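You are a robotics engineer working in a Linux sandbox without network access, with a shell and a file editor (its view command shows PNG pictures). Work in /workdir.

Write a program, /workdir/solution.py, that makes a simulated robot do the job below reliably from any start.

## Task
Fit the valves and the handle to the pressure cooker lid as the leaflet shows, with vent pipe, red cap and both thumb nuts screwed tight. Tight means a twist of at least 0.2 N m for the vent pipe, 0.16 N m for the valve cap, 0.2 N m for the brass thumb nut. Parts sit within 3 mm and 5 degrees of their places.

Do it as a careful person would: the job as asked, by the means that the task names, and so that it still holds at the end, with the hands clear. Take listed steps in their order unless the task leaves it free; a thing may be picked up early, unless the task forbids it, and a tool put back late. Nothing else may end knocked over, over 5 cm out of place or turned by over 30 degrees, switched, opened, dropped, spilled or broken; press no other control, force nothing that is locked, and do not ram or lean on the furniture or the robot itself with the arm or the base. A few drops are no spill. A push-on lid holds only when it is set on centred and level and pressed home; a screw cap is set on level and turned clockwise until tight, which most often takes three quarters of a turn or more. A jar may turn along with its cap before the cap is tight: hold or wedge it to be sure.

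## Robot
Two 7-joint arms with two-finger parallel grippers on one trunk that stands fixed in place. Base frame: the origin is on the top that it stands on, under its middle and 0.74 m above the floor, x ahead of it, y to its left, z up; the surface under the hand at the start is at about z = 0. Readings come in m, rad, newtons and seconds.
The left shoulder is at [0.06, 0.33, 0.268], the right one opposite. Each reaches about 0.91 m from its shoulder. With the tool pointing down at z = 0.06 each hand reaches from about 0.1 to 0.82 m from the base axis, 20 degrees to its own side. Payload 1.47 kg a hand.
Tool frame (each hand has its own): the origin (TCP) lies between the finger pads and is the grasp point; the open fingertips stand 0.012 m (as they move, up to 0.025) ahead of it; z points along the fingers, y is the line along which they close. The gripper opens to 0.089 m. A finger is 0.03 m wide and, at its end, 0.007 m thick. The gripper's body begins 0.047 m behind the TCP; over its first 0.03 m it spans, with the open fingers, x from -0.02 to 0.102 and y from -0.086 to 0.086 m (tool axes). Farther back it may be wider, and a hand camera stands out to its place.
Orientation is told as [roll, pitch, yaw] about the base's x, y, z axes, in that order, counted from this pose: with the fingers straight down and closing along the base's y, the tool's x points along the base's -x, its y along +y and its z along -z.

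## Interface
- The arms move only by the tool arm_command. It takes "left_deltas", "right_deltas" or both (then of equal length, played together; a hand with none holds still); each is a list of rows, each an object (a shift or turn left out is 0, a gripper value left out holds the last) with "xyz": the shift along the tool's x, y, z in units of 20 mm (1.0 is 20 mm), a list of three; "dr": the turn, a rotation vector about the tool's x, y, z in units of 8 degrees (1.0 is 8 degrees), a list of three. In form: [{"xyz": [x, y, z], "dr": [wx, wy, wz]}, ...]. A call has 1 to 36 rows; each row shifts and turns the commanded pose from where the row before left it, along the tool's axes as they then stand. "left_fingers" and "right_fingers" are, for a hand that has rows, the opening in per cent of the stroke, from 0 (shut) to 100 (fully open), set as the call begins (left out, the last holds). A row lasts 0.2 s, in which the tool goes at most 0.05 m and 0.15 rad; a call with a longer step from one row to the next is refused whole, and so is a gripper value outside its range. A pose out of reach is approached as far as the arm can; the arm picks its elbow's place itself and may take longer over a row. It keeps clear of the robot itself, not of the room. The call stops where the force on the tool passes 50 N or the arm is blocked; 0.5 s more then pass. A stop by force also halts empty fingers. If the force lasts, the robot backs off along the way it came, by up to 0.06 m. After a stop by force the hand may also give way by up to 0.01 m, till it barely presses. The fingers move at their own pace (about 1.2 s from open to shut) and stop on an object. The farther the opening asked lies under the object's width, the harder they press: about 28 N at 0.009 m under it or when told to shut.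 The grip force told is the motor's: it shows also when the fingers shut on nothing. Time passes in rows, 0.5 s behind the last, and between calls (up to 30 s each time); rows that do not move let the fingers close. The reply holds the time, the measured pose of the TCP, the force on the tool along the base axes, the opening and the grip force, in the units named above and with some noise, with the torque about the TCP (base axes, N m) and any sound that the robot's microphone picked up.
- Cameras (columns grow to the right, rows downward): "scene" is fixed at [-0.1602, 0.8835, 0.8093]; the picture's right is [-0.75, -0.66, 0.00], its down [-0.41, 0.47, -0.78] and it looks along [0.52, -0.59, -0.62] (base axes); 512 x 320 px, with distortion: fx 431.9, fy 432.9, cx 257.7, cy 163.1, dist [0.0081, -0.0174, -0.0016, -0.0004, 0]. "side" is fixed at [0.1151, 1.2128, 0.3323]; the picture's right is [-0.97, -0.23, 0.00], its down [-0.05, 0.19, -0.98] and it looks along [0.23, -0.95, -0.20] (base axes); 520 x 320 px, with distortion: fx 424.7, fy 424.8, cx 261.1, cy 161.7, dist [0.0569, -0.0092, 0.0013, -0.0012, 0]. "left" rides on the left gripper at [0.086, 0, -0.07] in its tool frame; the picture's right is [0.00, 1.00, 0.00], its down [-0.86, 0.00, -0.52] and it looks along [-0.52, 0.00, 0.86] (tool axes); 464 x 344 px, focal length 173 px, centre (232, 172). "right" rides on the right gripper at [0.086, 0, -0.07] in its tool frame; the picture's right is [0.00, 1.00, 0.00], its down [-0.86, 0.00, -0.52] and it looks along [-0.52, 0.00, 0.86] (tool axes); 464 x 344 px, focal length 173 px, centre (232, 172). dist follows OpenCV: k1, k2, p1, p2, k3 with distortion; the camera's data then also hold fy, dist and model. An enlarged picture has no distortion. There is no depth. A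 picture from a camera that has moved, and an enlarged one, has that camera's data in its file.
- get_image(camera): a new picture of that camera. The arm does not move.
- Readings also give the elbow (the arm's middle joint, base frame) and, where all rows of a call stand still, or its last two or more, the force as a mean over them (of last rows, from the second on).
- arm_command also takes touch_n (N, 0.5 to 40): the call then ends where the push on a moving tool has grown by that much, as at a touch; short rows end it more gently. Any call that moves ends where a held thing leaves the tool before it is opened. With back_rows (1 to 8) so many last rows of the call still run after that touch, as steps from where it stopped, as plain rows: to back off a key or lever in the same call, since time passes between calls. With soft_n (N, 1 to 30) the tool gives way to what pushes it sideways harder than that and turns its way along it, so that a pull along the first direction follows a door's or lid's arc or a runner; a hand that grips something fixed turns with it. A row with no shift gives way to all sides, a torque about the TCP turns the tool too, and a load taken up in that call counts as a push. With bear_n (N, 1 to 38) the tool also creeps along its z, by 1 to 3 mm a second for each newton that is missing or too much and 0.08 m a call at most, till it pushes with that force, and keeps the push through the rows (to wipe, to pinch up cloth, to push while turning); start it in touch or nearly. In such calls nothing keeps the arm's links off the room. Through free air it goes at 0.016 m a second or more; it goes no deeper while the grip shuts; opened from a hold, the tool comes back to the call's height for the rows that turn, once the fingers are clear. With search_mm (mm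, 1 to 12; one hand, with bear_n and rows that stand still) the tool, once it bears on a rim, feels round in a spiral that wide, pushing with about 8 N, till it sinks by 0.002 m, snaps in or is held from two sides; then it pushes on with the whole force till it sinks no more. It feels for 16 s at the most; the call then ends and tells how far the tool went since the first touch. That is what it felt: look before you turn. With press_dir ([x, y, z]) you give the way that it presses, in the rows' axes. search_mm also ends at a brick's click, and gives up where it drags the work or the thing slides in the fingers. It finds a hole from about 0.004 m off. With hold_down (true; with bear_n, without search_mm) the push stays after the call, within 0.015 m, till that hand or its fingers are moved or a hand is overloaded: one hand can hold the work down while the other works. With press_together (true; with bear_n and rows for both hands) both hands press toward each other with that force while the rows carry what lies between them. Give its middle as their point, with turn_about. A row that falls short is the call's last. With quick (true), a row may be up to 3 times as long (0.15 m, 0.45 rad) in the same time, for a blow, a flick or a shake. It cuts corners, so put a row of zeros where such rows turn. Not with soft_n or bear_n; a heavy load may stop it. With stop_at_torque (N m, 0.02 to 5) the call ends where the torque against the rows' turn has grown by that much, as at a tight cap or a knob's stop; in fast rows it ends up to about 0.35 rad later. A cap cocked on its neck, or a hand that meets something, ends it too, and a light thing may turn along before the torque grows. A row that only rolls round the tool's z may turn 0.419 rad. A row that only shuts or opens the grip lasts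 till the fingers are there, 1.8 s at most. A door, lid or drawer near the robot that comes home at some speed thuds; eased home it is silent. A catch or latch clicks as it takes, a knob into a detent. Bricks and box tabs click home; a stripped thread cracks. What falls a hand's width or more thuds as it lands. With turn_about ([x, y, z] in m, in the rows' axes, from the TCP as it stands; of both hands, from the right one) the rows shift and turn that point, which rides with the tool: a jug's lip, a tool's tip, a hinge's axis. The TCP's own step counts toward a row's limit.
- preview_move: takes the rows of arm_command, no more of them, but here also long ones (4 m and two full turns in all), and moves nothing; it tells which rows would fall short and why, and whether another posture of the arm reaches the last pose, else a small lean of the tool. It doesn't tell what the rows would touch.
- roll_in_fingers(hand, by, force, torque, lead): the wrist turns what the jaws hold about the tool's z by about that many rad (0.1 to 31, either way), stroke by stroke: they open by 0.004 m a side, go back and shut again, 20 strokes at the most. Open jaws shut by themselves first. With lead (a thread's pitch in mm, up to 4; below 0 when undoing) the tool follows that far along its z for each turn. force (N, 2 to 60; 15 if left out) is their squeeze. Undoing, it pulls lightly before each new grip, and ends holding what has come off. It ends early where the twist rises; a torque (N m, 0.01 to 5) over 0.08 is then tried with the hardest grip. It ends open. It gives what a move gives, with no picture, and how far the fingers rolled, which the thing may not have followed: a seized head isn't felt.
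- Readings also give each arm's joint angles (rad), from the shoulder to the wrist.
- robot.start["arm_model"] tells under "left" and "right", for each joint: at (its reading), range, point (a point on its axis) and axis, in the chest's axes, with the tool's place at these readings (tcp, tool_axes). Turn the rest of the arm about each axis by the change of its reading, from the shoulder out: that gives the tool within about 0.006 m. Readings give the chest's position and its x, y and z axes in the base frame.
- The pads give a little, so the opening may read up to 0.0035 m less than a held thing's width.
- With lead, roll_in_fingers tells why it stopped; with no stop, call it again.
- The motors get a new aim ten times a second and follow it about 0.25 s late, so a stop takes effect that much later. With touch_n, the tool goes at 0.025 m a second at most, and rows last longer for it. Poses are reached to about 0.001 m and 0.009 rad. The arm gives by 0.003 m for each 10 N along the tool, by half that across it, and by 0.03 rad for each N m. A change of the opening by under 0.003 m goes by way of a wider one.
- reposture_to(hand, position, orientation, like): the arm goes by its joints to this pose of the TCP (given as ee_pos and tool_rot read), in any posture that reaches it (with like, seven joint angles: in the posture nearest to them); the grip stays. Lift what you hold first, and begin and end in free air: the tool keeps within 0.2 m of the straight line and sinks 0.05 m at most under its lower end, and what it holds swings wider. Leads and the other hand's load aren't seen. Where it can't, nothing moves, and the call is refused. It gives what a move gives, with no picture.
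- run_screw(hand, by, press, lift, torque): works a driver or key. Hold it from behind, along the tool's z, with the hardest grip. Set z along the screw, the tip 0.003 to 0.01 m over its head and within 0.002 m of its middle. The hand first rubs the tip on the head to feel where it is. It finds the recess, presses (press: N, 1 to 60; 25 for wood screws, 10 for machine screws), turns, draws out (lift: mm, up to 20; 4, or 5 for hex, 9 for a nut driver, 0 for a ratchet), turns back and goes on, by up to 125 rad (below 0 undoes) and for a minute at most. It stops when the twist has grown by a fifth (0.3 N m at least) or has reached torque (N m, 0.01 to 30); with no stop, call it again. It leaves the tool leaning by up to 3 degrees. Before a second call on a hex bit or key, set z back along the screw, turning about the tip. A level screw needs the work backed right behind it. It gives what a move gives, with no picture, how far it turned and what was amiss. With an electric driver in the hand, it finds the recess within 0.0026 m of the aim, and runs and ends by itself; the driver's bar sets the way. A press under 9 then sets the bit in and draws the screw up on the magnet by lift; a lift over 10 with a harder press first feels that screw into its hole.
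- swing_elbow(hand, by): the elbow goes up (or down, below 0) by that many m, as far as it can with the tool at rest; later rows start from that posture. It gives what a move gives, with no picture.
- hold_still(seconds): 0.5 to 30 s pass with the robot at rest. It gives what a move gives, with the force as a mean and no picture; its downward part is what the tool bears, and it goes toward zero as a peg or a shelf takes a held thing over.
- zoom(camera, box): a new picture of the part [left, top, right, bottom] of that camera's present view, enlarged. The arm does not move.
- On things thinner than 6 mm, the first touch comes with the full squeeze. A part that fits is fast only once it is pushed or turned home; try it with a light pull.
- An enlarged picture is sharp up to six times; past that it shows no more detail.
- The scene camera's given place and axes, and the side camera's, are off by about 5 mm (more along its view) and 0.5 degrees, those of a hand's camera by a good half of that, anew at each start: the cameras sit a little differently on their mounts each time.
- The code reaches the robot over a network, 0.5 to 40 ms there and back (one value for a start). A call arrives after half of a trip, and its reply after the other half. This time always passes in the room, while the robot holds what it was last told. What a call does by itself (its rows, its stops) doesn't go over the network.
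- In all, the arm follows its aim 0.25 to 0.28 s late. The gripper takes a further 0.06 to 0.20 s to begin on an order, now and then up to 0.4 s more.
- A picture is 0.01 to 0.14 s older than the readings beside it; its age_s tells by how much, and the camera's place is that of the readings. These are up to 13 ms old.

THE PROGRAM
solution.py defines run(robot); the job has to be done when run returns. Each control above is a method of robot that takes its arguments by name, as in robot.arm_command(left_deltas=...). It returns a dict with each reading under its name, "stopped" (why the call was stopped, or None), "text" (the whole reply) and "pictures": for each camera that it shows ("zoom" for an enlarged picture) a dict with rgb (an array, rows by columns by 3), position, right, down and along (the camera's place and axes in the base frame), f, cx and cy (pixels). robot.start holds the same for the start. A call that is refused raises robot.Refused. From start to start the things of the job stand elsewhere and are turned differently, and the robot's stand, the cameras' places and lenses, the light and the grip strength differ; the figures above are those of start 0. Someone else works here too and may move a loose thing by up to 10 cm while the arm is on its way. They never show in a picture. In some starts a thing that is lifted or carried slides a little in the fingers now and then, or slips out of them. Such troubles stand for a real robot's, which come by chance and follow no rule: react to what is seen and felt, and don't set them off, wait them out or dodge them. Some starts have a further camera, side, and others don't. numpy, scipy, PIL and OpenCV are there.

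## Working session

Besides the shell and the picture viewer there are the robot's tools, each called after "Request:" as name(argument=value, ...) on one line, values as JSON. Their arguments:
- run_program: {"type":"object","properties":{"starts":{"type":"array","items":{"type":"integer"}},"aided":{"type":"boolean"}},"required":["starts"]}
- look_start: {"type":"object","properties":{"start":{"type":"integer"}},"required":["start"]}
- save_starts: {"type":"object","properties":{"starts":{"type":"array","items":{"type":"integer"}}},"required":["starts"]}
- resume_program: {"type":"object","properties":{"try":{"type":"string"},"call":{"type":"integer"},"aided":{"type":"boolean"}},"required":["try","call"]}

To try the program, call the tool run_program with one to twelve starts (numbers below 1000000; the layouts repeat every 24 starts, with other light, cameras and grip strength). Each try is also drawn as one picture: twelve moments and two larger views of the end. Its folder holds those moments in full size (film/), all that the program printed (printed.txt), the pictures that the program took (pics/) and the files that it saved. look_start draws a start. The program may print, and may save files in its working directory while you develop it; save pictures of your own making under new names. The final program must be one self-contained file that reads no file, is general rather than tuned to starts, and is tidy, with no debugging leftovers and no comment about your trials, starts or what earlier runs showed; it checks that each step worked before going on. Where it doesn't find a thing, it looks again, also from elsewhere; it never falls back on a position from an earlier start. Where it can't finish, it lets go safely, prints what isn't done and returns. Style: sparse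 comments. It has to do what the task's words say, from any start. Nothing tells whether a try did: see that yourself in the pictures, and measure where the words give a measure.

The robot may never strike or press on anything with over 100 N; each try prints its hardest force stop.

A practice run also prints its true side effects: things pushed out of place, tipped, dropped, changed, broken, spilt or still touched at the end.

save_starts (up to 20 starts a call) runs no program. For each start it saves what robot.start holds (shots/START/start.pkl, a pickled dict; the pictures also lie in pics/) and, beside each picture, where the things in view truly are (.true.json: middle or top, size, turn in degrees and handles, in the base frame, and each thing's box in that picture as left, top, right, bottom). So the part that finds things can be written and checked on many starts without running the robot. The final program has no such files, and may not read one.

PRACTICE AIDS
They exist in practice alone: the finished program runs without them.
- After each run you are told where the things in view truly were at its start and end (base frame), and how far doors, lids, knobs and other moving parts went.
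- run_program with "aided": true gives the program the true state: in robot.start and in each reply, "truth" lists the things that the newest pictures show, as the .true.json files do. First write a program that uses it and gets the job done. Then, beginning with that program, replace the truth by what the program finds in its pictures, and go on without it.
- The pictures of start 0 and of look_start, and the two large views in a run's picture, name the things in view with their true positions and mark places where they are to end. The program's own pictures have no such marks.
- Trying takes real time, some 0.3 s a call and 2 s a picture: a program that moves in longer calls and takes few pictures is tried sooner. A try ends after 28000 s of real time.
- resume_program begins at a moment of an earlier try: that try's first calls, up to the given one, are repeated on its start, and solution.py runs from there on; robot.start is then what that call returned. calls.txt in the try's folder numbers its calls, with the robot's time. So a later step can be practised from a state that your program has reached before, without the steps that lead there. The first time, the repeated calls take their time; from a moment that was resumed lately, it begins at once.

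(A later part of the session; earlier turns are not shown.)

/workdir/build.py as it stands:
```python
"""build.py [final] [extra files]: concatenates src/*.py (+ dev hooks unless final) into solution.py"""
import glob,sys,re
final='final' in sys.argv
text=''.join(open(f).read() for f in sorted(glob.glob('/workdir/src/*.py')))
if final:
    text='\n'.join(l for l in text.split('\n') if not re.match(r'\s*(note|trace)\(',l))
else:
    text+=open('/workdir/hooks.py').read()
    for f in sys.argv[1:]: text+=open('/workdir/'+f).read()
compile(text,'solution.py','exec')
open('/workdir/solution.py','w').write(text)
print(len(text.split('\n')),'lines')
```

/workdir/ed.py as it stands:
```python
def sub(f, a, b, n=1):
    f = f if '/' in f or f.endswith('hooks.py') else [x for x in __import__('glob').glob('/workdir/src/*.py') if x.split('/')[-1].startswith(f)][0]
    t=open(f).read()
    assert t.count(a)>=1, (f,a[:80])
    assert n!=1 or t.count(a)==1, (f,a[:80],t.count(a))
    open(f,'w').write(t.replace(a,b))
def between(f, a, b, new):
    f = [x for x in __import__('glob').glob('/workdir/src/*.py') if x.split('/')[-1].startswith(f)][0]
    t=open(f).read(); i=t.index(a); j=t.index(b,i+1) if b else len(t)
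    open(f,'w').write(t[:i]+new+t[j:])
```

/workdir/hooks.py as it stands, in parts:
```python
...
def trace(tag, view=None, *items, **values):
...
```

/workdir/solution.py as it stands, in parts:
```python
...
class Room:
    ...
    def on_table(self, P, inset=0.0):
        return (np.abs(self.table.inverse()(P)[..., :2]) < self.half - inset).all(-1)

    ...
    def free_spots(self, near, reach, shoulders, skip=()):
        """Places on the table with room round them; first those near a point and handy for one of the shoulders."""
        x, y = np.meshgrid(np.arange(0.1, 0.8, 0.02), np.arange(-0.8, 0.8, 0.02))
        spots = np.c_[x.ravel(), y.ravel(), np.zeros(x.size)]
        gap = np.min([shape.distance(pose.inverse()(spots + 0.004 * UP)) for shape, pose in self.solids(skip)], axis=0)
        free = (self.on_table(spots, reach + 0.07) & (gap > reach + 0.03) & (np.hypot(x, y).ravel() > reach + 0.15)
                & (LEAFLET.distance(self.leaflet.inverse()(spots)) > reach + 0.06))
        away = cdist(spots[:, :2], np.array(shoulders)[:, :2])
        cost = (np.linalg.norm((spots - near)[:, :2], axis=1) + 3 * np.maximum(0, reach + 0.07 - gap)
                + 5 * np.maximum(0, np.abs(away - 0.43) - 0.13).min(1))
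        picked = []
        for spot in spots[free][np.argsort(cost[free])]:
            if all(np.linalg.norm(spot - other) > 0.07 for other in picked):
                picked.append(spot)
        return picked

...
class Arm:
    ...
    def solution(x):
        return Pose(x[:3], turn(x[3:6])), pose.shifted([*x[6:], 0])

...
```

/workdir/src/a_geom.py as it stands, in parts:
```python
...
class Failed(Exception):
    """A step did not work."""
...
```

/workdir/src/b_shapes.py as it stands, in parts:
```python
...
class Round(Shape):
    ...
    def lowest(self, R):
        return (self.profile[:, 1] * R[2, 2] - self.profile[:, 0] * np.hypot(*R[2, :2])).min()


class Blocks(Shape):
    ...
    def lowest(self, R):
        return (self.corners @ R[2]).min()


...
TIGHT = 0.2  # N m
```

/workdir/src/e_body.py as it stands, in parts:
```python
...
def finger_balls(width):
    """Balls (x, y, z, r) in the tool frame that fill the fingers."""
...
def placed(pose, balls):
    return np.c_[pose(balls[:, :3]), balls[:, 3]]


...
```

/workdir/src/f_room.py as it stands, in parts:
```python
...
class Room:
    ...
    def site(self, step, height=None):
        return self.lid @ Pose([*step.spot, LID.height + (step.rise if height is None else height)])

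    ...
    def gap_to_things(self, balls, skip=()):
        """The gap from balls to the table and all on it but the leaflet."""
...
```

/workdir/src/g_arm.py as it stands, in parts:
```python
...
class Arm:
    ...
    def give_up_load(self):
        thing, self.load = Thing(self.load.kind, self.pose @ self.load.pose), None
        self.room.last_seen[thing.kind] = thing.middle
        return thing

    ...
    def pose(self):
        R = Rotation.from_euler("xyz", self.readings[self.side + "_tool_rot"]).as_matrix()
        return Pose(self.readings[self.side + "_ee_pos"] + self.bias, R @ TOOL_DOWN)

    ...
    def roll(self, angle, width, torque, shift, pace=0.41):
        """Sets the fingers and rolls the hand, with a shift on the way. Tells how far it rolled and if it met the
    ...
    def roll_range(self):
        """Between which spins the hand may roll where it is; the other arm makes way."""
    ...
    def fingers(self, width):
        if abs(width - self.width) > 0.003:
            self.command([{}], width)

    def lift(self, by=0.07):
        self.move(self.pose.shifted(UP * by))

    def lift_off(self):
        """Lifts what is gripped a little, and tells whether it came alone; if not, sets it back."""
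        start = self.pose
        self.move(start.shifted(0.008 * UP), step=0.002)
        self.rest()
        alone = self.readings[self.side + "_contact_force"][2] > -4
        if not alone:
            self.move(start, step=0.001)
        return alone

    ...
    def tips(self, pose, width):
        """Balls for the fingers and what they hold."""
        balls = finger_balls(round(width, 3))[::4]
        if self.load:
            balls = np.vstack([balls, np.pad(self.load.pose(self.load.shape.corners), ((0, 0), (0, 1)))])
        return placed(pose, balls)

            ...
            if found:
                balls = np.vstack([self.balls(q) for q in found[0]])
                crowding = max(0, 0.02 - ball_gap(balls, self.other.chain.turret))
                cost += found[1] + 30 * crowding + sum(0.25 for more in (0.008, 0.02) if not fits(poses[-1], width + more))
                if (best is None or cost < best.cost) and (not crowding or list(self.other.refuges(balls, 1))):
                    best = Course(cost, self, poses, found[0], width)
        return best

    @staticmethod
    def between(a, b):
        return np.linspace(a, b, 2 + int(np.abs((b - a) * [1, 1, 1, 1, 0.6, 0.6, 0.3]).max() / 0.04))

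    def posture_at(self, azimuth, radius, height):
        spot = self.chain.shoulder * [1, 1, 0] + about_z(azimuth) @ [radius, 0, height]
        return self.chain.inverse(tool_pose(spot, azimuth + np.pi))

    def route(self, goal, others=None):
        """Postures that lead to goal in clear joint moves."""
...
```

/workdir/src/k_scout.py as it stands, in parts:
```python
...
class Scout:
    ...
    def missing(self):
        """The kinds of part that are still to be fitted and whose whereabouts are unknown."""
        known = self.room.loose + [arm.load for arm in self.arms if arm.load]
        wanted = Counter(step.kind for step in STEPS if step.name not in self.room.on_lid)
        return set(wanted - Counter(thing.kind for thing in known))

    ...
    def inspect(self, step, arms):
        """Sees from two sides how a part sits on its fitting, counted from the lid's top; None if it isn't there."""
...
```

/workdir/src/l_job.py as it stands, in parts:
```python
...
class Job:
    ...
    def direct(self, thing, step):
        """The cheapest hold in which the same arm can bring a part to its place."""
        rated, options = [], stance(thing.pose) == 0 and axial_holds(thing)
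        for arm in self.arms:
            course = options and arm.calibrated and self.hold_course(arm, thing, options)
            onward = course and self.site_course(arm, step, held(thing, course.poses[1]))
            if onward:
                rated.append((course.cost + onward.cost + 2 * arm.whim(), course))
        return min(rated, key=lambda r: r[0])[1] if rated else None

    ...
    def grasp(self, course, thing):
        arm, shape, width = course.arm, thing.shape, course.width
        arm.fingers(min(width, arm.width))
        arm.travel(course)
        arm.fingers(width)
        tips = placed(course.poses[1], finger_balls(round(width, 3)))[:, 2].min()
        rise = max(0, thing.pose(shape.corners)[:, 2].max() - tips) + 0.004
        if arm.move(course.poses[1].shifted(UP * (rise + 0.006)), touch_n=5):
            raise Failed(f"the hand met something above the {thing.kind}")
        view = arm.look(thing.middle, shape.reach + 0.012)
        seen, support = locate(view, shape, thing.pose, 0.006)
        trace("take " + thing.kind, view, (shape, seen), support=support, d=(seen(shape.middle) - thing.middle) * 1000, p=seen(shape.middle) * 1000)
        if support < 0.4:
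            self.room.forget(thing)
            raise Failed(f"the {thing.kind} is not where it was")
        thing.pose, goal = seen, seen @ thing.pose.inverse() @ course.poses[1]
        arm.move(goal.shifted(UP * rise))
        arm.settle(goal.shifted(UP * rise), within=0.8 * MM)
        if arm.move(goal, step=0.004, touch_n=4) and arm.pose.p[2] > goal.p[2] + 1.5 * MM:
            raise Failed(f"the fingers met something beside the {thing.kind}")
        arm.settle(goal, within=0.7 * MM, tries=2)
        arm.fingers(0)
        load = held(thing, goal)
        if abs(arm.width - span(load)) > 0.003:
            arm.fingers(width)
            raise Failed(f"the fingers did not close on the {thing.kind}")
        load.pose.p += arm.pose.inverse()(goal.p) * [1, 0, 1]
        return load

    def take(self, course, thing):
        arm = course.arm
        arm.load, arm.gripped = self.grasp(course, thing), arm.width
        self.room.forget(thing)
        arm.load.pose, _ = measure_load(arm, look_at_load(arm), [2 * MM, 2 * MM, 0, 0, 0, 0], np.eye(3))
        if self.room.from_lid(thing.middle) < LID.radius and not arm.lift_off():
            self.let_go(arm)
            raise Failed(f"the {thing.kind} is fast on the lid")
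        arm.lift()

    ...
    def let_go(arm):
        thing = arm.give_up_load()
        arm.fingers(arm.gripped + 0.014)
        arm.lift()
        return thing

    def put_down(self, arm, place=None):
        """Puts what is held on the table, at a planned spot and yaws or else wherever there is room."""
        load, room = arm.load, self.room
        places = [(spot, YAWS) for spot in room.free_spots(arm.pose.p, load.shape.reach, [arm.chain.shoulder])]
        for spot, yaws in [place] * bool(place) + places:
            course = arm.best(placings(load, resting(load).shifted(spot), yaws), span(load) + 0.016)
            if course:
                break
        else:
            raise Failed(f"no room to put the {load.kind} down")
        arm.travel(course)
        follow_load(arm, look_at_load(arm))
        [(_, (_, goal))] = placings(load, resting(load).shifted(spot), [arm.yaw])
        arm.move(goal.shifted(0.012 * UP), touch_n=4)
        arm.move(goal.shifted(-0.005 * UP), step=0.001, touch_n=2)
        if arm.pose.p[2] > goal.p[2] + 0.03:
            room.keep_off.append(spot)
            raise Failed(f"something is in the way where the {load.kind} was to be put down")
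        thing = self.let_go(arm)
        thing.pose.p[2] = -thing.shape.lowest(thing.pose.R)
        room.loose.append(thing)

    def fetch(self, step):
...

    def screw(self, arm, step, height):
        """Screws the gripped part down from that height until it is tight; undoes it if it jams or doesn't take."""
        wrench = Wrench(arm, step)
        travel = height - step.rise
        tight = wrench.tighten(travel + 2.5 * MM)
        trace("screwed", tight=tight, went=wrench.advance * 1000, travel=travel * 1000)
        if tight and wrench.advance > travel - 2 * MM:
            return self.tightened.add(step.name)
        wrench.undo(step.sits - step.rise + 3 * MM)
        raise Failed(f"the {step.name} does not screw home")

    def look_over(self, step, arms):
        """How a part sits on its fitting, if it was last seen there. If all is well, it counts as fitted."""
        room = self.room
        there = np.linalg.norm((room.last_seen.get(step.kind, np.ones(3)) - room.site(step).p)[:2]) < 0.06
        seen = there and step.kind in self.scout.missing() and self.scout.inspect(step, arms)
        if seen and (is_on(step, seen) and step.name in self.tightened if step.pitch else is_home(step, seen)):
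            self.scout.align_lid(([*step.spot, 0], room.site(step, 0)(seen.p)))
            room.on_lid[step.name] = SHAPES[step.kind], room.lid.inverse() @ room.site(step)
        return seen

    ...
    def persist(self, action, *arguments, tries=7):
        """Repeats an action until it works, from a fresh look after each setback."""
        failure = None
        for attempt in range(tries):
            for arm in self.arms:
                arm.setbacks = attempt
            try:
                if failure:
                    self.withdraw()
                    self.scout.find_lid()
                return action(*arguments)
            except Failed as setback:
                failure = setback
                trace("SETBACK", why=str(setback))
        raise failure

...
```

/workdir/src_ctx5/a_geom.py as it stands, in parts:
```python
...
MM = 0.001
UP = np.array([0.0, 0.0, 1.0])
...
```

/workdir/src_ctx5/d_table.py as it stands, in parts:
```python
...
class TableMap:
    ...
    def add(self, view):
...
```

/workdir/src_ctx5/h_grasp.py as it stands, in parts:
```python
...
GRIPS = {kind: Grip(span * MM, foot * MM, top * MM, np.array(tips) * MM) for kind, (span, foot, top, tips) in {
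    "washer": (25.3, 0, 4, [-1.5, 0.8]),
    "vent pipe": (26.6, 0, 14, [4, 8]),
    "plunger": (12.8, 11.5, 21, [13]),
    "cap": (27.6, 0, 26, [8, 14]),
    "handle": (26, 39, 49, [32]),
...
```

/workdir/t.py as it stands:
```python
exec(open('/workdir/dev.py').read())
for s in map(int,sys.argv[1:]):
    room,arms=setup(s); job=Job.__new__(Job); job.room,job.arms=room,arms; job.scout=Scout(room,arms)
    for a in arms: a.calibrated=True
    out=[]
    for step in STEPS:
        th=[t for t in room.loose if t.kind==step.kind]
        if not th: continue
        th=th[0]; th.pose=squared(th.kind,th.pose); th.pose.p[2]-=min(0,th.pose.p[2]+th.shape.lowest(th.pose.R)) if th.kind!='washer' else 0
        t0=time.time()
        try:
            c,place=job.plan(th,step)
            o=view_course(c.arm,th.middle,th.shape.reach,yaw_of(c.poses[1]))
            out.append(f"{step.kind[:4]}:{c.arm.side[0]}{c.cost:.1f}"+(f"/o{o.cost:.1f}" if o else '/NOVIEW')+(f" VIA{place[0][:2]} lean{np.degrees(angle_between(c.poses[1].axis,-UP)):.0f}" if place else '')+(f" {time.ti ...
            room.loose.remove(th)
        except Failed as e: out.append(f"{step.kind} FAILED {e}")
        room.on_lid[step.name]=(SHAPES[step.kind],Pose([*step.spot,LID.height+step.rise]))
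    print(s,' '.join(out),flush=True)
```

```bash
cd /workdir; cat > src/k_wrench.py <<'EOF'


# ---------------------------------------------------------------- screwing

class Wrench:
    """A hand that turns the part that it grips on its thread, stroke by stroke."""

    def __init__(self, arm, step, height):
        self.arm, self.step, self.span = arm, step, GRIPS[step.kind].span
        self.height = height  # of the part, reckoned from the turns
        self.base = np.r_[arm.give_up_load().pose.p[:2], arm.pose.p[2] - height]
        self.ends = arm.roll_range()

    def tcp(self, height):
        return self.base + UP * np.clip(height, self.step.rise - 1.5 * MM, self.step.sits + 0.5 * MM)

    def stroke(self, angle, width, torque, pace=0.41, new_grip=False):
        """Turns by that angle or as far as the wrist can; tells whether the torque was met."""
        arm, way, lead = self.arm, int(np.sign(angle)), self.step.pitch / (2 * np.pi)
        begin, end = self.ends[::way]
        if new_grip or way * (end - arm.spin) < 1:
            arm.roll(begin - arm.spin, self.span + 0.005, 0.12, 0.6 * (self.tcp(self.height) - arm.pose.p))
        angle = way * min(abs(angle), abs(end - arm.spin))
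        rolled, met = arm.roll(angle, width, torque, self.tcp(self.height - lead * angle) - self.tcp(self.height), pace)
        self.height -= lead * rolled
        if abs(arm.width - self.span) > 0.003:
            raise Failed(f"the fingers have lost the {self.step.name}")
        return met

    def tighten(self):
        """Tells whether the part came tight before its thread should have run out."""
        for _ in range(80):
            spent = self.height < self.step.rise - 3 * MM
            if spent or self.stroke(2 * np.pi, self.span - 0.004, 0.12):
                met = self.stroke(1, 0, 1.4 * TIGHT, pace=0.03, new_grip=True)
                tight = met or self.arm.readings[self.arm.side + "_moment"][2] > 1.2 * TIGHT
                if tight or spent:
                    return tight
        return False

    def undo(self):
        for _ in range(40):
            if self.height > self.step.sits + 2 * MM or self.stroke(-2 * np.pi, 0, 2.5 * TIGHT):
                return
EOF
python3 - <<'EOF'
from ed import *
between('l','    def screw(self','    def look_over','''    def screw(self, arm, step, height):
        """Screws the gripped part down from that height until it is tight; takes it off if it jams or doesn't take."""
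        load, wrench = arm.load, Wrench(arm, step, height)
        tight = wrench.tighten()
        trace("screwed", tight=tight, start=height * 1000, end=wrench.height * 1000)
        if tight and wrench.height < step.rise + 2 * MM:
            return self.tightened.add(step.name)
        wrench.undo()
        if arm.lift_off():
            arm.load = load
        raise Failed(f"the {step.name} does not screw home")

''')
sub('l','''        room = self.room
        there = np.linalg.norm((room.last_seen.get(step.kind, np.ones(3)) - room.site(step).p)[:2]) < 0.06
        seen = there and step.kind in self.scout.missing() and self.scout.inspect(step, arms)
''','''        room = self.room
        last = room.last_seen.get(step.kind) if step.kind in self.scout.missing() else None
        if last is None or np.linalg.norm((last - room.site(step).p)[:2]) > 0.06:
            return None
        seen = self.scout.inspect(step, arms)
''')
sub('l','''            arm.load, arm.gripped = self.grasp(course, thing), arm.width
''','''            self.grasp(course, thing)
''')
sub('l','''        arm.load, arm.gripped = self.grasp(course, thing), arm.width
''','''        self.grasp(course, thing)
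''')
sub('l','''        return load

    def take''','''        arm.load, arm.gripped = load, arm.width

    def take''')
between('l','    @staticmethod\n    def let_go','    def put_down','')
sub('l','''            self.let_go(arm)
            raise''','''            arm.let_go()
            raise''')
sub('l','''        thing = self.let_go(arm)
        thing.pose.p[2] = -thing.shape.lowest(thing.pose.R)
        room.loose.append(thing)
''','''        thing = arm.give_up_load()
        thing.pose.p[2] = -thing.shape.lowest(thing.pose.R)
        room.loose.append(thing)
        arm.let_go()
''')
sub('l','        self.let_go(arm)\n','        arm.let_go()\n')
sub('l','''        for arm in self.arms:
            if self.room.gap_to_things(placed(arm.pose, finger_balls(round(arm.width, 3)))) < 0.04:
                arm.lift()
''','''        for arm in self.arms:
            if not arm.load and arm.readings[arm.side + "_finger_force"] > 5:
                arm.fingers(arm.width + 0.007)
            if self.room.gap_to_things(arm.tips(arm.pose, arm.width)) < 0.025:
                arm.lift()
''')
sub('l','''        failure = None
        for attempt in range(tries):
            for arm in self.arms:
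                arm.setbacks = attempt
''','''        failure = None
        for attempt in range(tries):
            for arm in self.arms:
                arm.setbacks, arm.refused = attempt, arm.refused if attempt else []
''')
sub('g','''    def lift_off(self):''','''    def let_go(self):
        if self.load:
            self.give_up_load()
        self.fingers(self.gripped + 0.007)
        self.lift()

    def lift_off(self):''')
EOF
grep -n "TWIST\|left_on" src/*.py; python3 build.py; (python3 t.py 0 1 2 3 4 5 6 7 8 9 10 11 > a.txt 2>&1 &  python3 t.py 12 13 14 15 16 17 18 19 20 21 22 23 > b.txt 2>&1; wait); cat a.txt b.txt
```

```text
2171 lines
0 wash:l0.1/o0.4 vent:r0.0/o0.0 plun:r0.0/o0.0 cap:r2.5/o0.3 hand:l0.2/o0.2 nut:l1.4/o1.8 VIA[0.34 0.44] lean36 21s nut:l0.2/o0.4 weig:r0.0/o0.0
1 wash:r0.0/o0.0 vent:r0.0/o0.0 plun:r0.0/o0.0 cap:r0.0/o0.0 hand:l2.6/o0.4 nut:r0.0/o0.0 nut:r0.0/o0.1 weig:r0.1/o0.3
2 wash:r0.0/o0.0 vent:r0.0/o0.0 plun:r0.0/o0.0 cap:r0.8/o0.9 hand:r0.1/o0.3 nut:l0.0/o0.1 nut:l1.1/o0.0 3s weig:r0.0/o0.0
3 wash:r0.1/o0.1 vent:r0.0/o0.0 plun:r0.0/o0.0 cap:r0.0/o0.0 hand:r0.0/o0.0 nut:l1.4/o0.0 nut:r0.9/o0.7 VIA[ 0.26 -0.02] lean24 8s weig:r0.0/o0.3
4 wash:r0.1/o0.4 vent:r0.6/o0.6 plun:r0.0/o0.0 cap:r0.0/o0.0 hand:r0.0/o0.1 nut:r0.0/o0.2 nut:l0.2/o0.0 weig:r0.0/o0.0
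5 wash:l0.0/o0.0 vent:r0.8/o0.6 VIA[0.1  0.16] lean24 9s plun:l0.0/o0.0 cap:r2.5/o2.7 VIA[ 0.18 -0.02] lean24 5s hand:l0.1/o0.2 nut:l0.0/o0.0 nut:r1.8/o1.5 VIA[0.36 0.36] lean36 11s weig:l0.0/o0.0
6 wash:r0.1/o0.1 vent:r0.5/o0.6 plun:r0.0/o0.3 cap:r0.0/o0.0 hand:r0.0/o0.0 nut:l0.8/o0.0 nut:l0.3/o0.0 weig:r0.0/o0.0
7 wash:r0.0/o0.4 vent:r0.0/o0.0 plun:r0.0/o0.0 cap:r0.0/o0.0 hand:r0.0/o0.1 nut:r2.3/o2.6 VIA[ 0.1  -0.16] lean36 11s nut:l0.2/o0.6 weig:r0.0/o0.0
8 wash:r0.0/o0.0 vent:r0.0/o0.0 plun:r0.0/o0.0 cap:r0.0/o0.0 hand:r0.2/o0.2 nut:l1.9/o1.2 VIA[ 0.36 -0.36] lean36 12s nut:l2.1/o0.0 weig:r0.0/o0.3
9 wash:r0.0/o0.0 vent:r0.0/o0.0 plun:r0.0/o0.0 cap:l0.4/o0.0 hand:r0.1/o0.4 nut:r0.0/o0.0 nut:l0.0/o0.1 weig:r0.0/o0.0
10 wash:r0.0/o0.0 vent:r0.0/o0.0 plun:r0.4/o0.6 cap:r0.0/o0.0 hand:r0.9/o0.0 nut:l2.5/o0.0 nut:l0.0/o0.0 weig:r0.0/o0.0
11 wash:r0.0/o0.0 vent:r0.0/o0.0 plun:r0.0/o0.0 cap:r0.0/o0.0 hand:r0.1/o0.4 nut:l2.3/o0.0 nut:r0.0/o0.0 weig:r0.0/o0.0
12 wash:r0.0/o0.0 vent:r0.0/o0.0 plun:r0.1/o0.5 cap:l0.1/o0.0 hand:r0.9/o0.1 nut:r0.0/o0.0 nut:l0.4/o0.0 weig:r0.0/o0.0
13 wash:r0.0/o0.2 vent:r0.0/o0.0 plun:r0.0/o0.0 cap:r0.0/o0.0 hand:r0.2/o0.2 nut:r0.0/o0.0 nut:l2.7/o0.0 weig:r0.0/o0.0
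14 wash:r0.0/o0.0 vent:r0.0/o0.0 plun:r0.0/o0.0 cap:r0.0/o0.0 hand:r0.0/o0.0 nut:l1.1/o0.0 3s nut:l0.0/o0.0 weig:r0.0/o0.0
15 wash:r0.0/o0.0 vent:r0.8/o0.1 plun:r0.0/o0.0 cap:r0.0/o0.0 hand:r0.0/o0.0 nut:r0.0/o0.6 nut:l2.8/o0.4 weig:r0.0/o0.0
16 wash:r0.1/o0.5 vent:r0.0/o0.0 plun:l0.0/o0.0 cap:r0.0/o0.0 hand:r0.0/o0.0 nut:r0.0/o0.0 nut:r0.4/o0.6 VIA[0.22 0.02] lean12 8s weig:r0.0/o0.0
17 wash:r0.0/o0.0 vent:r0.0/o0.0 plun:r2.7/o0.1 VIA[ 0.22 -0.06] lean0 3s cap:r0.4/o0.0 VIA[ 0.12 -0.16] lean12 17s hand:l0.3/o0.2 nut:r0.1/o0.6 nut:l2.7/o0.0 weig:r0.0/o0.0
18 wash:r0.0/o0.0 vent:l2.6/o0.3 plun:r0.0/o0.0 cap:r0.0/o0.0 hand:r0.1/o0.1 nut:l2.8/o0.0 nut:l0.1/o0.3 weig:r0.0/o0.0
19 wash:r0.1/o0.1 vent:r0.0/o0.4 VIA[0.16 0.18] lean0 7s plun:r0.0/o0.1 cap:l0.0/o0.0 hand:l0.0/o0.1 nut:l1.9/o2.3 VIA[0.34 0.5 ] lean36 14s nut:l1.4/o1.5 weig:r2.1/o0.5
20 wash:r0.0/o0.1 vent:r0.7/o0.6 plun:r0.0/o0.0 cap:l0.1/o0.0 hand:l0.6/o0.2 nut:l0.0/o0.0 nut:l0.0/o0.0 weig:r0.1/o0.3
21 wash:r0.6/o0.7 vent:r0.0/o0.0 plun:r0.0/o0.0 cap:r1.2/o1.3 hand:r0.1/o0.3 nut:r0.0/o0.0 nut:l0.7/o0.8 weig:r0.0/o0.0
22 wash:r0.2/o0.1 vent:l0.4/o0.0 plun:r0.0/o0.6 cap:l3.6/o0.5 VIA[ 0.36 -0.02] lean40 4s hand:l0.7/o0.4 nut:r1.6/o1.4 VIA[0.36 0.44] lean36 17s nut:l1.0/o1.0
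23 wash:r0.1/o0.4 vent:r0.0/o0.0 plun:r0.0/o0.0 cap:r0.0/o0.3 hand:r0.1/o0.2 nut:r2.5/o2.7 VIA[ 0.24 -0.04] lean36 6s nut:l0.3/o0.7 weig:r0.0/o0.0
```

```bash
cd /workdir; python3 - <<'EOF'
from ed import *
sub('f','''        free = (self.on_table(spots, reach + 0.07) & (gap > reach + 0.03)
                & (cdist(spots, self.keep_off).min(1) > reach + 0.15)
''','''        apart = cdist(spots, self.keep_off).min(1) - reach
        free = (self.on_table(spots, reach + 0.07) & (gap > reach + 0.03) & (apart > 0.15)
''')
sub('f','''                + 5 * np.maximum(0, np.abs(away - 0.43) - 0.13).min(1))
''','''                + 2 * np.maximum(0, 0.25 - apart) + 5 * np.maximum(0, np.abs(away - 0.43) - 0.13).min(1))
''')
EOF
python3 t.py 5 7 17 | cut -c1-300; python3 build.py; python3 - <<'EOF'
# undefined-name check
import ast,builtins,sys
src=open('/workdir/solution.py').read(); tree=ast.parse(src)
names={n.id for n in ast.walk(tree) if isinstance(n,ast.Name) and isinstance(n.ctx,ast.Store)}|{n.name for n in ast.walk(tree) if isinstance(n,(ast.FunctionDef,ast.ClassDef))}|{a.arg for n in ast.walk(tree) if isinstance(n,ast.arguments) for a in n.args+[x for x in (n.vararg,n.kwarg) if x]}|{(a.asname or a.name) for n in ast.walk(tree) if isinstance(n,(ast.Import,ast.ImportFrom)) for a in n.names}|{n.name for n in ast.walk(tree) if isinstance(n,ast.ExceptHandler)}|set(dir(builtins))
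print({n.id for n in ast.walk(tree) if isinstance(n,ast.Name)}-names)
EOF
```

```text
5 wash:l0.0/o0.0 vent:r0.8/o0.6 VIA[0.1  0.16] lean24 6s plun:l0.0/o0.0 cap:r2.5/o2.7 VIA[ 0.32 -0.14] lean24 4s hand:l0.1/o0.2 nut:l0.0/o0.0 nut:r1.8/o1.5 VIA[0.36 0.36] lean36 7s weig:l0.0/o0.0
7 wash:r0.0/o0.4 vent:r0.0/o0.0 plun:r0.0/o0.0 cap:r0.0/o0.0 hand:r0.0/o0.1 nut:r2.3/o2.6 VIA[ 0.36 -0.36] lean36 7s nut:l0.2/o0.6 weig:r0.0/o0.0
17 wash:r0.0/o0.0 vent:r0.0/o0.0 plun:r2.7/o0.1 VIA[ 0.26 -0.04] lean0 cap:r0.0/o0.0 VIA[ 0.26 -0.04] lean0 11s hand:l0.3/o0.2 nut:r0.1/o0.6 nut:l2.7/o0.0 weig:r0.0/o0.0
2171 lines
set()
```

Request:
run_program(starts=[5,17,22,15,19,0,1,3,9,12,7,23], aided=true)

```text
start 5: the program ran to its end; ended at 318 s after 197 calls; force stops 0; side effects: cl vent is still touched; picture: runs/020_start5/film.png
truly, at the start (base frame, m): cooker lid middle [0.346, 0.112, 0.03], turned 37.0 degrees; fibre washer middle [0.143, -0.115, 0.018], turned -139.0 degrees; pressure weight middle [0.225, -0.092, 0.019], turned -167.0 degrees; valve plunger middle [0.262, -0.131, 0.011], turned 112.0 degrees; lid handle middle [0.591, 0.345, 0.025], turned -72.0 degrees; vent pipe middle [0.088, 0.048, 0.02], turned 153.0 degrees; valve cap middle [0.024, -0.212, 0.014], turned -49.0 degrees; brass thumb nut middle [0.556, 0.208, 0.008], turned -102.0 degrees; brass thumb nut middle [0.171, 0.325, 0.008], turned 125.0 degrees; leaflet middle [0.637, -0.031, 0.133], turned -135.0 degrees; valve parts board middle [0.091, -0.123, 0.01], turned -139.0 degrees
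truly, at the end (base frame, m): cooker lid middle [0.345, 0.11, 0.03], turned 37.0 degrees; fibre washer middle [0.273, 0.124, 0.038], turned -107.0 degrees; pressure weight middle [0.225, -0.092, 0.019], turned -167.0 degrees; valve plunger middle [0.262, -0.131, 0.011], turned 112.0 degrees; lid handle middle [0.591, 0.345, 0.025], turned -72.0 degrees; vent pipe middle [0.272, 0.124, 0.059], turned 17.0 degrees; valve cap middle [0.024, -0.212, 0.014], turned -49.0 degrees; brass thumb nut middle [0.556, 0.208, 0.008], turned -102.0 degrees; brass thumb nut middle [0.171, 0.325, 0.008], turned 125.0 degrees; valve parts board middle [0.091, -0.123, 0.01], turned -139.0 degrees; leaflet middle [0.637, -0.031, 0.133], turned -135.0 degrees
 return _wrapit(obj, method, *args, **kwds)
    result = getattr(arr, method)(*args, **kwds)
numpy._core._exceptions._UFuncOutputCastingError: Cannot cast ufunc 'multiply' output from dtype('float64') to dtype('bool') with casting rule 'same_kind'

start 17: the program ran to its end; ended at 219 s after 142 calls; force stops 0; side effects: cl vent is still touched; picture: runs/020_start17/film.png
truly, at the start (base frame, m): cooker lid middle [0.321, -0.252, 0.03], turned 140.0 degrees; fibre washer middle [0.545, -0.384, 0.018], turned -52.0 degrees; pressure weight middle [0.458, -0.521, 0.019], turned 120.0 degrees; valve plunger middle [0.459, -0.346, 0.006], turned -140.0 degrees; lid handle middle [0.175, -0.009, 0.025], turned 37.0 degrees; vent pipe middle [0.535, -0.471, 0.028], turned -79.0 degrees; valve cap middle [0.482, -0.627, 0.016], turned 108.0 degrees; brass thumb nut middle [0.121, 0.032, 0.008], turned -107.0 degrees; brass thumb nut middle [0.06, -0.202, 0.008], turned -145.0 degrees; leaflet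 middle [0.53, -0.022, 0.133], turned -41.0 degrees; valve parts board middle [0.551, -0.437, 0.01], turned -52.0 degrees
truly, at the end (base frame, m): cooker lid middle [0.32, -0.25, 0.03], turned 140.0 degrees; fibre washer middle [0.323, -0.324, 0.038], turned -51.0 degrees; pressure weight middle [0.458, -0.521, 0.019], turned 120.0 degrees; valve plunger middle [0.459, -0.346, 0.006], turned -140.0 degrees; lid handle middle [0.175, -0.009, 0.025], turned 37.0 degrees; vent pipe middle [0.323, -0.324, 0.059], turned -65.0 degrees; valve cap middle [0.482, -0.627, 0.016], turned 108.0 degrees; brass thumb nut middle [0.121, 0.032, 0.008], turned -107.0 degrees; brass thumb nut middle [0.06, -0.202, 0.008], turned -145.0 degrees; valve parts board middle [0.551, -0.437, 0.01], turned -52.0 degrees; leaflet middle [0.53, -0.022, 0.133], turned -41.0 degrees
 return _wrapit(obj, method, *args, **kwds)
    result = getattr(arr, method)(*args, **kwds)
numpy._core._exceptions._UFuncOutputCastingError: Cannot cast ufunc 'multiply' output from dtype('float64') to dtype('bool') with casting rule 'same_kind'

start 22: the program ran to its end; ended at 236 s after 163 calls; force stops 0; side effects: cl vent is still touched; picture: runs/020_start22/film.png
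truly, at the start (base frame, m): cooker lid middle [0.285, 0.224, 0.03], turned 89.0 degrees; fibre washer middle [0.242, -0.015, 0.018], turned -93.0 degrees; valve plunger middle [0.121, 0.043, 0.011], turned -116.0 degrees; lid handle middle [0.344, 0.435, 0.025], turned 179.0 degrees; vent pipe middle [0.199, -0.197, 0.02], turned 1.0 degrees; valve cap middle [0.173, -0.161, 0.014], turned 167.0 degrees; brass thumb nut middle [0.19, 0.418, 0.008], turned -13.0 degrees; brass thumb nut middle [0.285, 0.493, 0.008], turned -123.0 degrees; leaflet middle [0.565, 0.183, 0.133], turned -89.0 degrees; valve parts board middle [0.211, -0.059, 0.01], turned -93.0 degrees
truly, at the end (base frame, m): cooker lid middle [0.284, 0.224, 0.03], turned 89.0 degrees; fibre washer middle [0.228, 0.176, 0.038], turned -19.0 degrees; pressure weight middle [0.061, -0.102, 0.019], turned -164.0 degrees; valve plunger middle [0.121, 0.043, 0.011], turned -116.0 degrees; lid handle middle [0.344, 0.435, 0.025], turned 179.0 degrees; vent pipe middle [0.228, 0.176, 0.059], turned 24.0 degrees; valve cap middle [0.173, -0.161, 0.014], turned 167.0 degrees; brass thumb nut middle [0.19, 0.418, 0.008], turned -13.0 degrees; brass thumb nut middle [0.285, 0.493, 0.008], turned -123.0 degrees; valve parts board middle [0.211, -0.059, 0.01], turned -93.0 degrees; leaflet middle [0.565, 0.183, 0.133], turned -89.0 degrees
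 return _wrapit(obj, method, *args, **kwds)
    result = getattr(arr, method)(*args, **kwds)
numpy._core._exceptions._UFuncOutputCastingError: Cannot cast ufunc 'multiply' output from dtype('float64') to dtype('bool') with casting rule 'same_kind'

start 15: the program ran to its end; ended at 223 s after 159 calls; force stops 0; side effects: cl vent is still touched; picture: runs/020_start15/film.png
truly, at the start (base frame, m): cooker lid middle [0.408, -0.182, 0.03], turned 139.0 degrees; fibre washer middle [0.545, -0.381, 0.018], turned -52.0 degrees; pressure weight middle [0.445, -0.544, 0.019], turned 72.0 degrees; valve plunger middle [0.635, -0.225, 0.011], turned 91.0 degrees; lid handle middle [0.313, 0.033, 0.025], turned 44.0 degrees; vent pipe middle [0.481, -0.458, 0.023], turned -108.0 degrees; valve cap middle [0.627, -0.52, 0.016], turned -50.0 degrees; brass thumb nut middle [0.133, 0.042, 0.008], turned -140.0 degrees; brass thumb nut middle [0.184, -0.31, 0.008], turned -118.0 degrees; leaflet middle [0.67, -0.001, 0.133], turned -49.0 degrees; valve parts board middle [0.551, -0.433, 0.01], turned -52.0 degrees
truly, at the end (base frame, m): cooker lid middle [0.408, -0.181, 0.03], turned 139.0 degrees; fibre washer middle [0.409, -0.255, 0.038], turned -48.0 degrees; pressure weight middle [0.445, -0.544, 0.019], turned 72.0 degrees; valve plunger middle [0.635, -0.225, 0.011], turned 91.0 degrees; lid handle middle [0.313, 0.033, 0.025], turned 44.0 degrees; vent pipe middle [0.409, -0.255, 0.059], turned 8.0 degrees; valve cap middle [0.627, -0.52, 0.016], turned -50.0 degrees; brass thumb nut middle [0.133, 0.042, 0.008], turned -140.0 degrees; brass thumb nut middle [0.184, -0.31, 0.008], turned -118.0 degrees; valve parts board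 middle [0.551, -0.433, 0.01], turned -52.0 degrees; leaflet middle [0.67, -0.001, 0.133], turned -49.0 degrees
 return _wrapit(obj, method, *args, **kwds)
    result = getattr(arr, method)(*args, **kwds)
numpy._core._exceptions._UFuncOutputCastingError: Cannot cast ufunc 'multiply' output from dtype('float64') to dtype('bool') with casting rule 'same_kind'

start 19: the program ran to its end; ended at 268 s after 173 calls; force stops 0; side effects: cl vent is still touched; picture: runs/020_start19/film.png
truly, at the start (base frame, m): cooker lid middle [0.352, 0.257, 0.03], turned 89.0 degrees; fibre washer middle [0.263, 0.04, 0.018], turned -96.0 degrees; pressure weight middle [0.031, 0.189, 0.019], turned 94.0 degrees; valve plunger middle [0.14, 0.108, 0.011], turned 45.0 degrees; lid handle middle [0.428, 0.515, 0.025], turned -17.0 degrees; vent pipe middle [0.098, 0.058, 0.02], turned -146.0 degrees; valve cap middle [0.248, -0.126, 0.016], turned 2.0 degrees; brass thumb nut middle [0.151, 0.451, 0.008], turned -41.0 degrees; brass thumb nut middle [0.231, 0.494, 0.008], turned 69.0 degrees; valve parts board middle [0.23, -0.002, 0.01], turned -96.0 degrees; leaflet middle [0.626, 0.231, 0.133], turned -92.0 degrees
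truly, at the end (base frame, m): cooker lid middle [0.352, 0.256, 0.03], turned 90.0 degrees; fibre washer middle [0.297, 0.206, 0.038], turned -97.0 degrees; pressure weight middle [0.031, 0.189, 0.019], turned 94.0 degrees; valve plunger middle [0.14, 0.108, 0.011], turned 45.0 degrees; lid handle middle [0.428, 0.515, 0.025], turned -17.0 degrees; vent pipe middle [0.297, 0.207, 0.059], turned 176.0 degrees; valve cap middle [0.248, -0.126, 0.016], turned 2.0 degrees; brass thumb nut middle [0.151, 0.451, 0.008], turned -41.0 degrees; brass thumb nut middle [0.231, 0.494, 0.008], turned 69.0 degrees; valve parts board middle [0.23, -0.002, 0.01], turned -96.0 degrees; leaflet middle [0.626, 0.231, 0.133], turned -92.0 degrees
 return _wrapit(obj, method, *args, **kwds)
    result = getattr(arr, method)(*args, **kwds)
numpy._core._exceptions._UFuncOutputCastingError: Cannot cast ufunc 'multiply' output from dtype('float64') to dtype('bool') with casting rule 'same_kind'

start 0: the program ran to its end; ended at 275 s after 183 calls; force stops 0; side effects: cl vent is still touched; picture: runs/020_start0/film.png
truly, at the start (base frame, m): cooker lid middle [0.383, 0.199, 0.03], turned 93.0 degrees; fibre washer middle [0.226, -0.053, 0.018], turned -96.0 degrees; pressure weight middle [0.482, -0.144, 0.019], turned 157.0 degrees; valve plunger middle [0.462, -0.021, 0.011], turned -110.0 degrees; lid handle middle [0.478, 0.586, 0.025], turned -55.0 degrees; vent pipe middle [0.424, -0.112, 0.02], turned 164.0 degrees; valve cap middle [0.186, 0.291, 0.016], turned 116.0 degrees; brass thumb nut middle [0.247, 0.399, 0.008], turned -4.0 degrees; brass thumb nut middle [0.352, 0.535, 0.008], turned 14.0 degrees; leaflet middle [0.673, 0.184, 0.133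], turned -93.0 degrees; valve parts board middle [0.193, -0.095, 0.01], turned -96.0 degrees
truly, at the end (base frame, m): cooker lid middle [0.38, 0.2, 0.03], turned 92.0 degrees; fibre washer middle [0.327, 0.148, 0.038], turned -159.0 degrees; pressure weight middle [0.482, -0.144, 0.019], turned 157.0 degrees; lid handle middle [0.478, 0.586, 0.025], turned -55.0 degrees; vent pipe middle [0.327, 0.148, 0.059], turned -168.0 degrees; valve cap middle [0.186, 0.291, 0.016], turned 116.0 degrees; brass thumb nut middle [0.247, 0.399, 0.008], turned -4.0 degrees; brass thumb nut middle [0.352, 0.535, 0.008], turned 14.0 degrees; valve parts board middle [0.193, -0.095, 0.01], turned -96.0 degrees; leaflet middle [0.673, 0.184, 0.133], turned -93.0 degrees
 return _wrapit(obj, method, *args, **kwds)
    result = getattr(arr, method)(*args, **kwds)
numpy._core._exceptions._UFuncOutputCastingError: Cannot cast ufunc 'multiply' output from dtype('float64') to dtype('bool') with casting rule 'same_kind'

start 1: the program ran to its end; ended at 210 s after 140 calls; force stops 0; side effects: cl vent is still touched; picture: runs/020_start1/film.png
truly, at the start (base frame, m): cooker lid middle [0.383, -0.241, 0.03], turned 135.0 degrees; fibre washer middle [0.529, -0.376, 0.018], turned -45.0 degrees; pressure weight middle [0.369, -0.525, 0.019], turned -145.0 degrees; valve plunger middle [0.647, -0.419, 0.011], turned 41.0 degrees; lid handle middle [0.043, -0.2, 0.025], turned -135.0 degrees; vent pipe middle [0.6, -0.345, 0.02], turned 137.0 degrees; valve cap middle [0.638, -0.287, 0.016], turned 164.0 degrees; brass thumb nut middle [0.197, 0.148, 0.008], turned 130.0 degrees; brass thumb nut middle [0.178, 0.058, 0.008], turned -83.0 degrees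; leaflet middle [0.622, 0.023, 0.133], turned -52.0 degrees; valve parts board middle [0.541, -0.428, 0.01], turned -45.0 degrees
truly, at the end (base frame, m): cooker lid middle [0.382, -0.24, 0.03], turned 135.0 degrees; fibre washer middle [0.378, -0.314, 0.038], turned -63.0 degrees; pressure weight middle [0.369, -0.525, 0.019], turned -145.0 degrees; valve plunger middle [0.647, -0.419, 0.011], turned 41.0 degrees; lid handle middle [0.043, -0.2, 0.025], turned -135.0 degrees; vent pipe middle [0.378, -0.315, 0.059], turned 98.0 degrees; valve cap middle [0.638, -0.287, 0.016], turned 164.0 degrees; brass thumb nut middle [0.197, 0.148, 0.008], turned 130.0 degrees; brass thumb nut middle [0.178, 0.058, 0.008], turned -83.0 degrees; valve parts board middle [0.541, -0.428, 0.01], turned -45.0 degrees; leaflet middle [0.622, 0.023, 0.133], turned -52.0 degrees
 return _wrapit(obj, method, *args, **kwds)
    result = getattr(arr, method)(*args, **kwds)
numpy._core._exceptions._UFuncOutputCastingError: Cannot cast ufunc 'multiply' output from dtype('float64') to dtype('bool') with casting rule 'same_kind'

start 3: the program ran to its end; ended at 208 s after 150 calls; force stops 0; side effects: cl vent is still touched; picture: runs/020_start3/film.png
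truly, at the start (base frame, m): cooker lid middle [0.445, -0.174, 0.03], turned 135.0 degrees; fibre washer middle [0.501, -0.414, 0.018], turned -41.0 degrees; pressure weight middle [0.744, -0.206, 0.019], turned -91.0 degrees; valve plunger middle [0.73, -0.314, 0.011], turned -111.0 degrees; lid handle middle [0.215, 0.011, 0.025], turned -133.0 degrees; vent pipe middle [0.594, -0.379, 0.02], turned -147.0 degrees; valve cap middle [0.683, -0.419, 0.016], turned -55.0 degrees; brass thumb nut middle [0.217, -0.293, 0.008], turned 88.0 degrees; brass thumb nut middle [0.102, 0.022, 0.008], turned -122.0 degrees; valve parts board middle [0.516, -0.464, 0.01], turned -41.0 degrees; leaflet middle [0.604, 0.043, 0.133], turned -45.0 degrees
truly, at the end (base frame, m): cooker lid middle [0.444, -0.173, 0.03], turned 135.0 degrees; fibre washer middle [0.441, -0.248, 0.038], turned -9.0 degrees; pressure weight middle [0.744, -0.206, 0.019], turned -91.0 degrees; valve plunger middle [0.73, -0.314, 0.011], turned -111.0 degrees; lid handle middle [0.215, 0.011, 0.025], turned -133.0 degrees; vent pipe middle [0.44, -0.248, 0.059], turned -138.0 degrees; valve cap middle [0.683, -0.419, 0.016], turned -55.0 degrees; brass thumb nut middle [0.217, -0.293, 0.008], turned 88.0 degrees; brass thumb nut middle [0.102, 0.022, 0.008], turned -122.0 degrees; valve parts board middle [0.516, -0.464, 0.01], turned -41.0 degrees; leaflet middle [0.604, 0.043, 0.133], turned -45.0 degrees
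 return _wrapit(obj, method, *args, **kwds)
    result = getattr(arr, method)(*args, **kwds)
numpy._core._exceptions._UFuncOutputCastingError: Cannot cast ufunc 'multiply' output from dtype('float64') to dtype('bool') with casting rule 'same_kind'

start 9: the program ran to its end; ended at 203 s after 140 calls; force stops 0; side effects: cl vent is still touched; picture: runs/020_start9/film.png
truly, at the start (base frame, m): cooker lid middle [0.416, -0.148, 0.03], turned 131.0 degrees; fibre washer middle [0.551, -0.418, 0.018], turned -73.0 degrees; pressure weight middle [0.633, -0.211, 0.019], turned 58.0 degrees; valve plunger middle [0.688, -0.288, 0.011], turned 75.0 degrees; lid handle middle [0.174, 0.03, 0.025], turned -49.0 degrees; vent pipe middle [0.617, -0.284, 0.02], turned -123.0 degrees; valve cap middle [0.26, -0.338, 0.016], turned -121.0 degrees; brass thumb nut middle [0.32, 0.109, 0.008], turned 58.0 degrees; brass thumb nut middle [0.15, -0.071, 0.008], turned 165.0 degrees; valve parts board middle [0.537, -0.47, 0.01], turned -73.0 degrees; leaflet middle [0.632, 0.042, 0.133], turned -47.0 degrees
truly, at the end (base frame, m): cooker lid middle [0.416, -0.147, 0.03], turned 131.0 degrees; fibre washer middle [0.407, -0.221, 0.038], turned -78.0 degrees; pressure weight middle [0.633, -0.211, 0.019], turned 58.0 degrees; valve plunger middle [0.688, -0.288, 0.011], turned 75.0 degrees; lid handle middle [0.174, 0.03, 0.025], turned -49.0 degrees; vent pipe middle [0.408, -0.221, 0.059], turned -118.0 degrees; valve cap middle [0.26, -0.338, 0.016], turned -121.0 degrees; brass thumb nut middle [0.32, 0.109, 0.008], turned 58.0 degrees; brass thumb nut middle [0.15, -0.071, 0.008], turned 165.0 degrees; valve parts board middle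 [0.537, -0.47, 0.01], turned -73.0 degrees; leaflet middle [0.632, 0.042, 0.133], turned -47.0 degrees
 return _wrapit(obj, method, *args, **kwds)
    result = getattr(arr, method)(*args, **kwds)
numpy._core._exceptions._UFuncOutputCastingError: Cannot cast ufunc 'multiply' output from dtype('float64') to dtype('bool') with casting rule 'same_kind'

start 12: the program ran to its end; ended at 215 s after 153 calls; force stops 0; side effects: cl vent is still touched; picture: runs/020_start12/film.png
truly, at the start (base frame, m): cooker lid middle [0.394, -0.17, 0.03], turned 133.0 degrees; fibre washer middle [0.626, -0.348, 0.018], turned -51.0 degrees; pressure weight middle [0.662, -0.218, 0.019], turned -95.0 degrees; valve plunger middle [0.399, -0.455, 0.011], turned -80.0 degrees; lid handle middle [0.092, 0.151, 0.025], turned 99.0 degrees; vent pipe middle [0.597, -0.253, 0.02], turned -177.0 degrees; valve cap middle [0.262, -0.307, 0.016], turned 67.0 degrees; brass thumb nut middle [0.294, 0.083, 0.008], turned -86.0 degrees; brass thumb nut middle [0.096, -0.139, 0.008], turned -166.0 degrees; leaflet middle [0.664, 0.003, 0.133], turned -49.0 degrees; valve parts board middle [0.633, -0.401, 0.01], turned -51.0 degrees
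truly, at the end (base frame, m): cooker lid middle [0.393, -0.169, 0.03], turned 133.0 degrees; fibre washer middle [0.387, -0.243, 0.038], turned -68.0 degrees; pressure weight middle [0.662, -0.218, 0.019], turned -95.0 degrees; valve plunger middle [0.399, -0.455, 0.011], turned -80.0 degrees; lid handle middle [0.092, 0.151, 0.025], turned 99.0 degrees; vent pipe middle [0.386, -0.243, 0.059], turned 175.0 degrees; valve cap middle [0.262, -0.307, 0.016], turned 67.0 degrees; brass thumb nut middle [0.294, 0.083, 0.008], turned -86.0 degrees; brass thumb nut middle [0.096, -0.139, 0.008], turned -166.0 degrees; valve parts board middle [0.633, -0.401, 0.01], turned -51.0 degrees; leaflet middle [0.664, 0.003, 0.133], turned -49.0 degrees
 return _wrapit(obj, method, *args, **kwds)
    result = getattr(arr, method)(*args, **kwds)
numpy._core._exceptions._UFuncOutputCastingError: Cannot cast ufunc 'multiply' output from dtype('float64') to dtype('bool') with casting rule 'same_kind'

start 7: the program ran to its end; ended at 209 s after 142 calls; force stops 0; side effects: cl vent is still touched; picture: runs/020_start7/film.png
truly, at the start (base frame, m): cooker lid middle [0.313, -0.151, 0.03], turned 129.0 degrees; fibre washer middle [0.44, -0.397, 0.018], turned -47.0 degrees; pressure weight middle [0.59, -0.303, 0.019], turned -85.0 degrees; valve plunger middle [0.543, -0.278, 0.011], turned 81.0 degrees; lid handle middle [0.132, 0.105, 0.025], turned -138.0 degrees; vent pipe middle [0.472, -0.487, 0.028], turned 3.0 degrees; valve cap middle [0.477, -0.281, 0.016], turned 13.0 degrees; brass thumb nut middle [-0.017, -0.246, 0.008], turned -140.0 degrees; brass thumb nut middle [0.122, -0.018, 0.008], turned -74.0 degrees; leaflet middle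 [0.544, 0.019, 0.133], turned -45.0 degrees; valve parts board middle [0.451, -0.449, 0.01], turned -47.0 degrees
truly, at the end (base frame, m): cooker lid middle [0.313, -0.151, 0.03], turned 129.0 degrees; fibre washer middle [0.303, -0.224, 0.038], turned -49.0 degrees; pressure weight middle [0.59, -0.303, 0.019], turned -85.0 degrees; valve plunger middle [0.543, -0.278, 0.011], turned 81.0 degrees; lid handle middle [0.132, 0.105, 0.025], turned -138.0 degrees; vent pipe middle [0.302, -0.224, 0.059], turned 21.0 degrees; valve cap middle [0.477, -0.281, 0.016], turned 13.0 degrees; brass thumb nut middle [-0.017, -0.246, 0.008], turned -140.0 degrees; brass thumb nut middle [0.122, -0.018, 0.008], turned -74.0 degrees; valve parts board middle [0.451, -0.449, 0.01], turned -47.0 degrees; leaflet middle [0.544, 0.019, 0.133], turned -45.0 degrees
 return _wrapit(obj, method, *args, **kwds)
    result = getattr(arr, method)(*args, **kwds)
numpy._core._exceptions._UFuncOutputCastingError: Cannot cast ufunc 'multiply' output from dtype('float64') to dtype('bool') with casting rule 'same_kind'

start 23: the program ran to its end; ended at 238 s after 155 calls; force stops 0; side effects: cl vent is still touched; picture: runs/020_start23/film.png
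truly, at the start (base frame, m): cooker lid middle [0.357, -0.244, 0.03], turned 136.0 degrees; fibre washer middle [0.446, -0.445, 0.018], turned -38.0 degrees; pressure weight middle [0.657, -0.327, 0.019], turned -157.0 degrees; valve plunger middle [0.628, -0.497, 0.011], turned -42.0 degrees; lid handle middle [0.211, 0.055, 0.025], turned 114.0 degrees; vent pipe middle [0.566, -0.452, 0.02], turned -93.0 degrees; valve cap middle [0.415, -0.476, 0.024], turned 158.0 degrees; brass thumb nut middle [0.078, -0.241, 0.008], turned -117.0 degrees; brass thumb nut middle [0.129, -0.008, 0.008], turned -57.0 degrees; valve parts board middle [0.464, -0.494, 0.01], turned -38.0 degrees; leaflet middle [0.622, -0.056, 0.133], turned -42.0 degrees
truly, at the end (base frame, m): cooker lid middle [0.356, -0.244, 0.03], turned 135.0 degrees; fibre washer middle [0.352, -0.318, 0.038], turned -86.0 degrees; pressure weight middle [0.657, -0.327, 0.019], turned -157.0 degrees; valve plunger middle [0.628, -0.497, 0.011], turned -42.0 degrees; lid handle middle [0.211, 0.055, 0.025], turned 114.0 degrees; vent pipe middle [0.352, -0.319, 0.059], turned -145.0 degrees; valve cap middle [0.471, -0.493, 0.024], turned 149.0 degrees; brass thumb nut middle [0.078, -0.241, 0.008], turned -117.0 degrees; brass thumb nut middle [0.129, -0.008, 0.008], turned -57.0 degrees; valve parts board middle [0.464, -0.494, 0.01], turned -38.0 degrees; leaflet middle [0.622, -0.056, 0.133], turned -42.0 degrees
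 return _wrapit(obj, method, *args, **kwds)
    result = getattr(arr, method)(*args, **kwds)
numpy._core._exceptions._UFuncOutputCastingError: Cannot cast ufunc 'multiply' output from dtype('float64') to dtype('bool') with casting rule 'same_kind'
```

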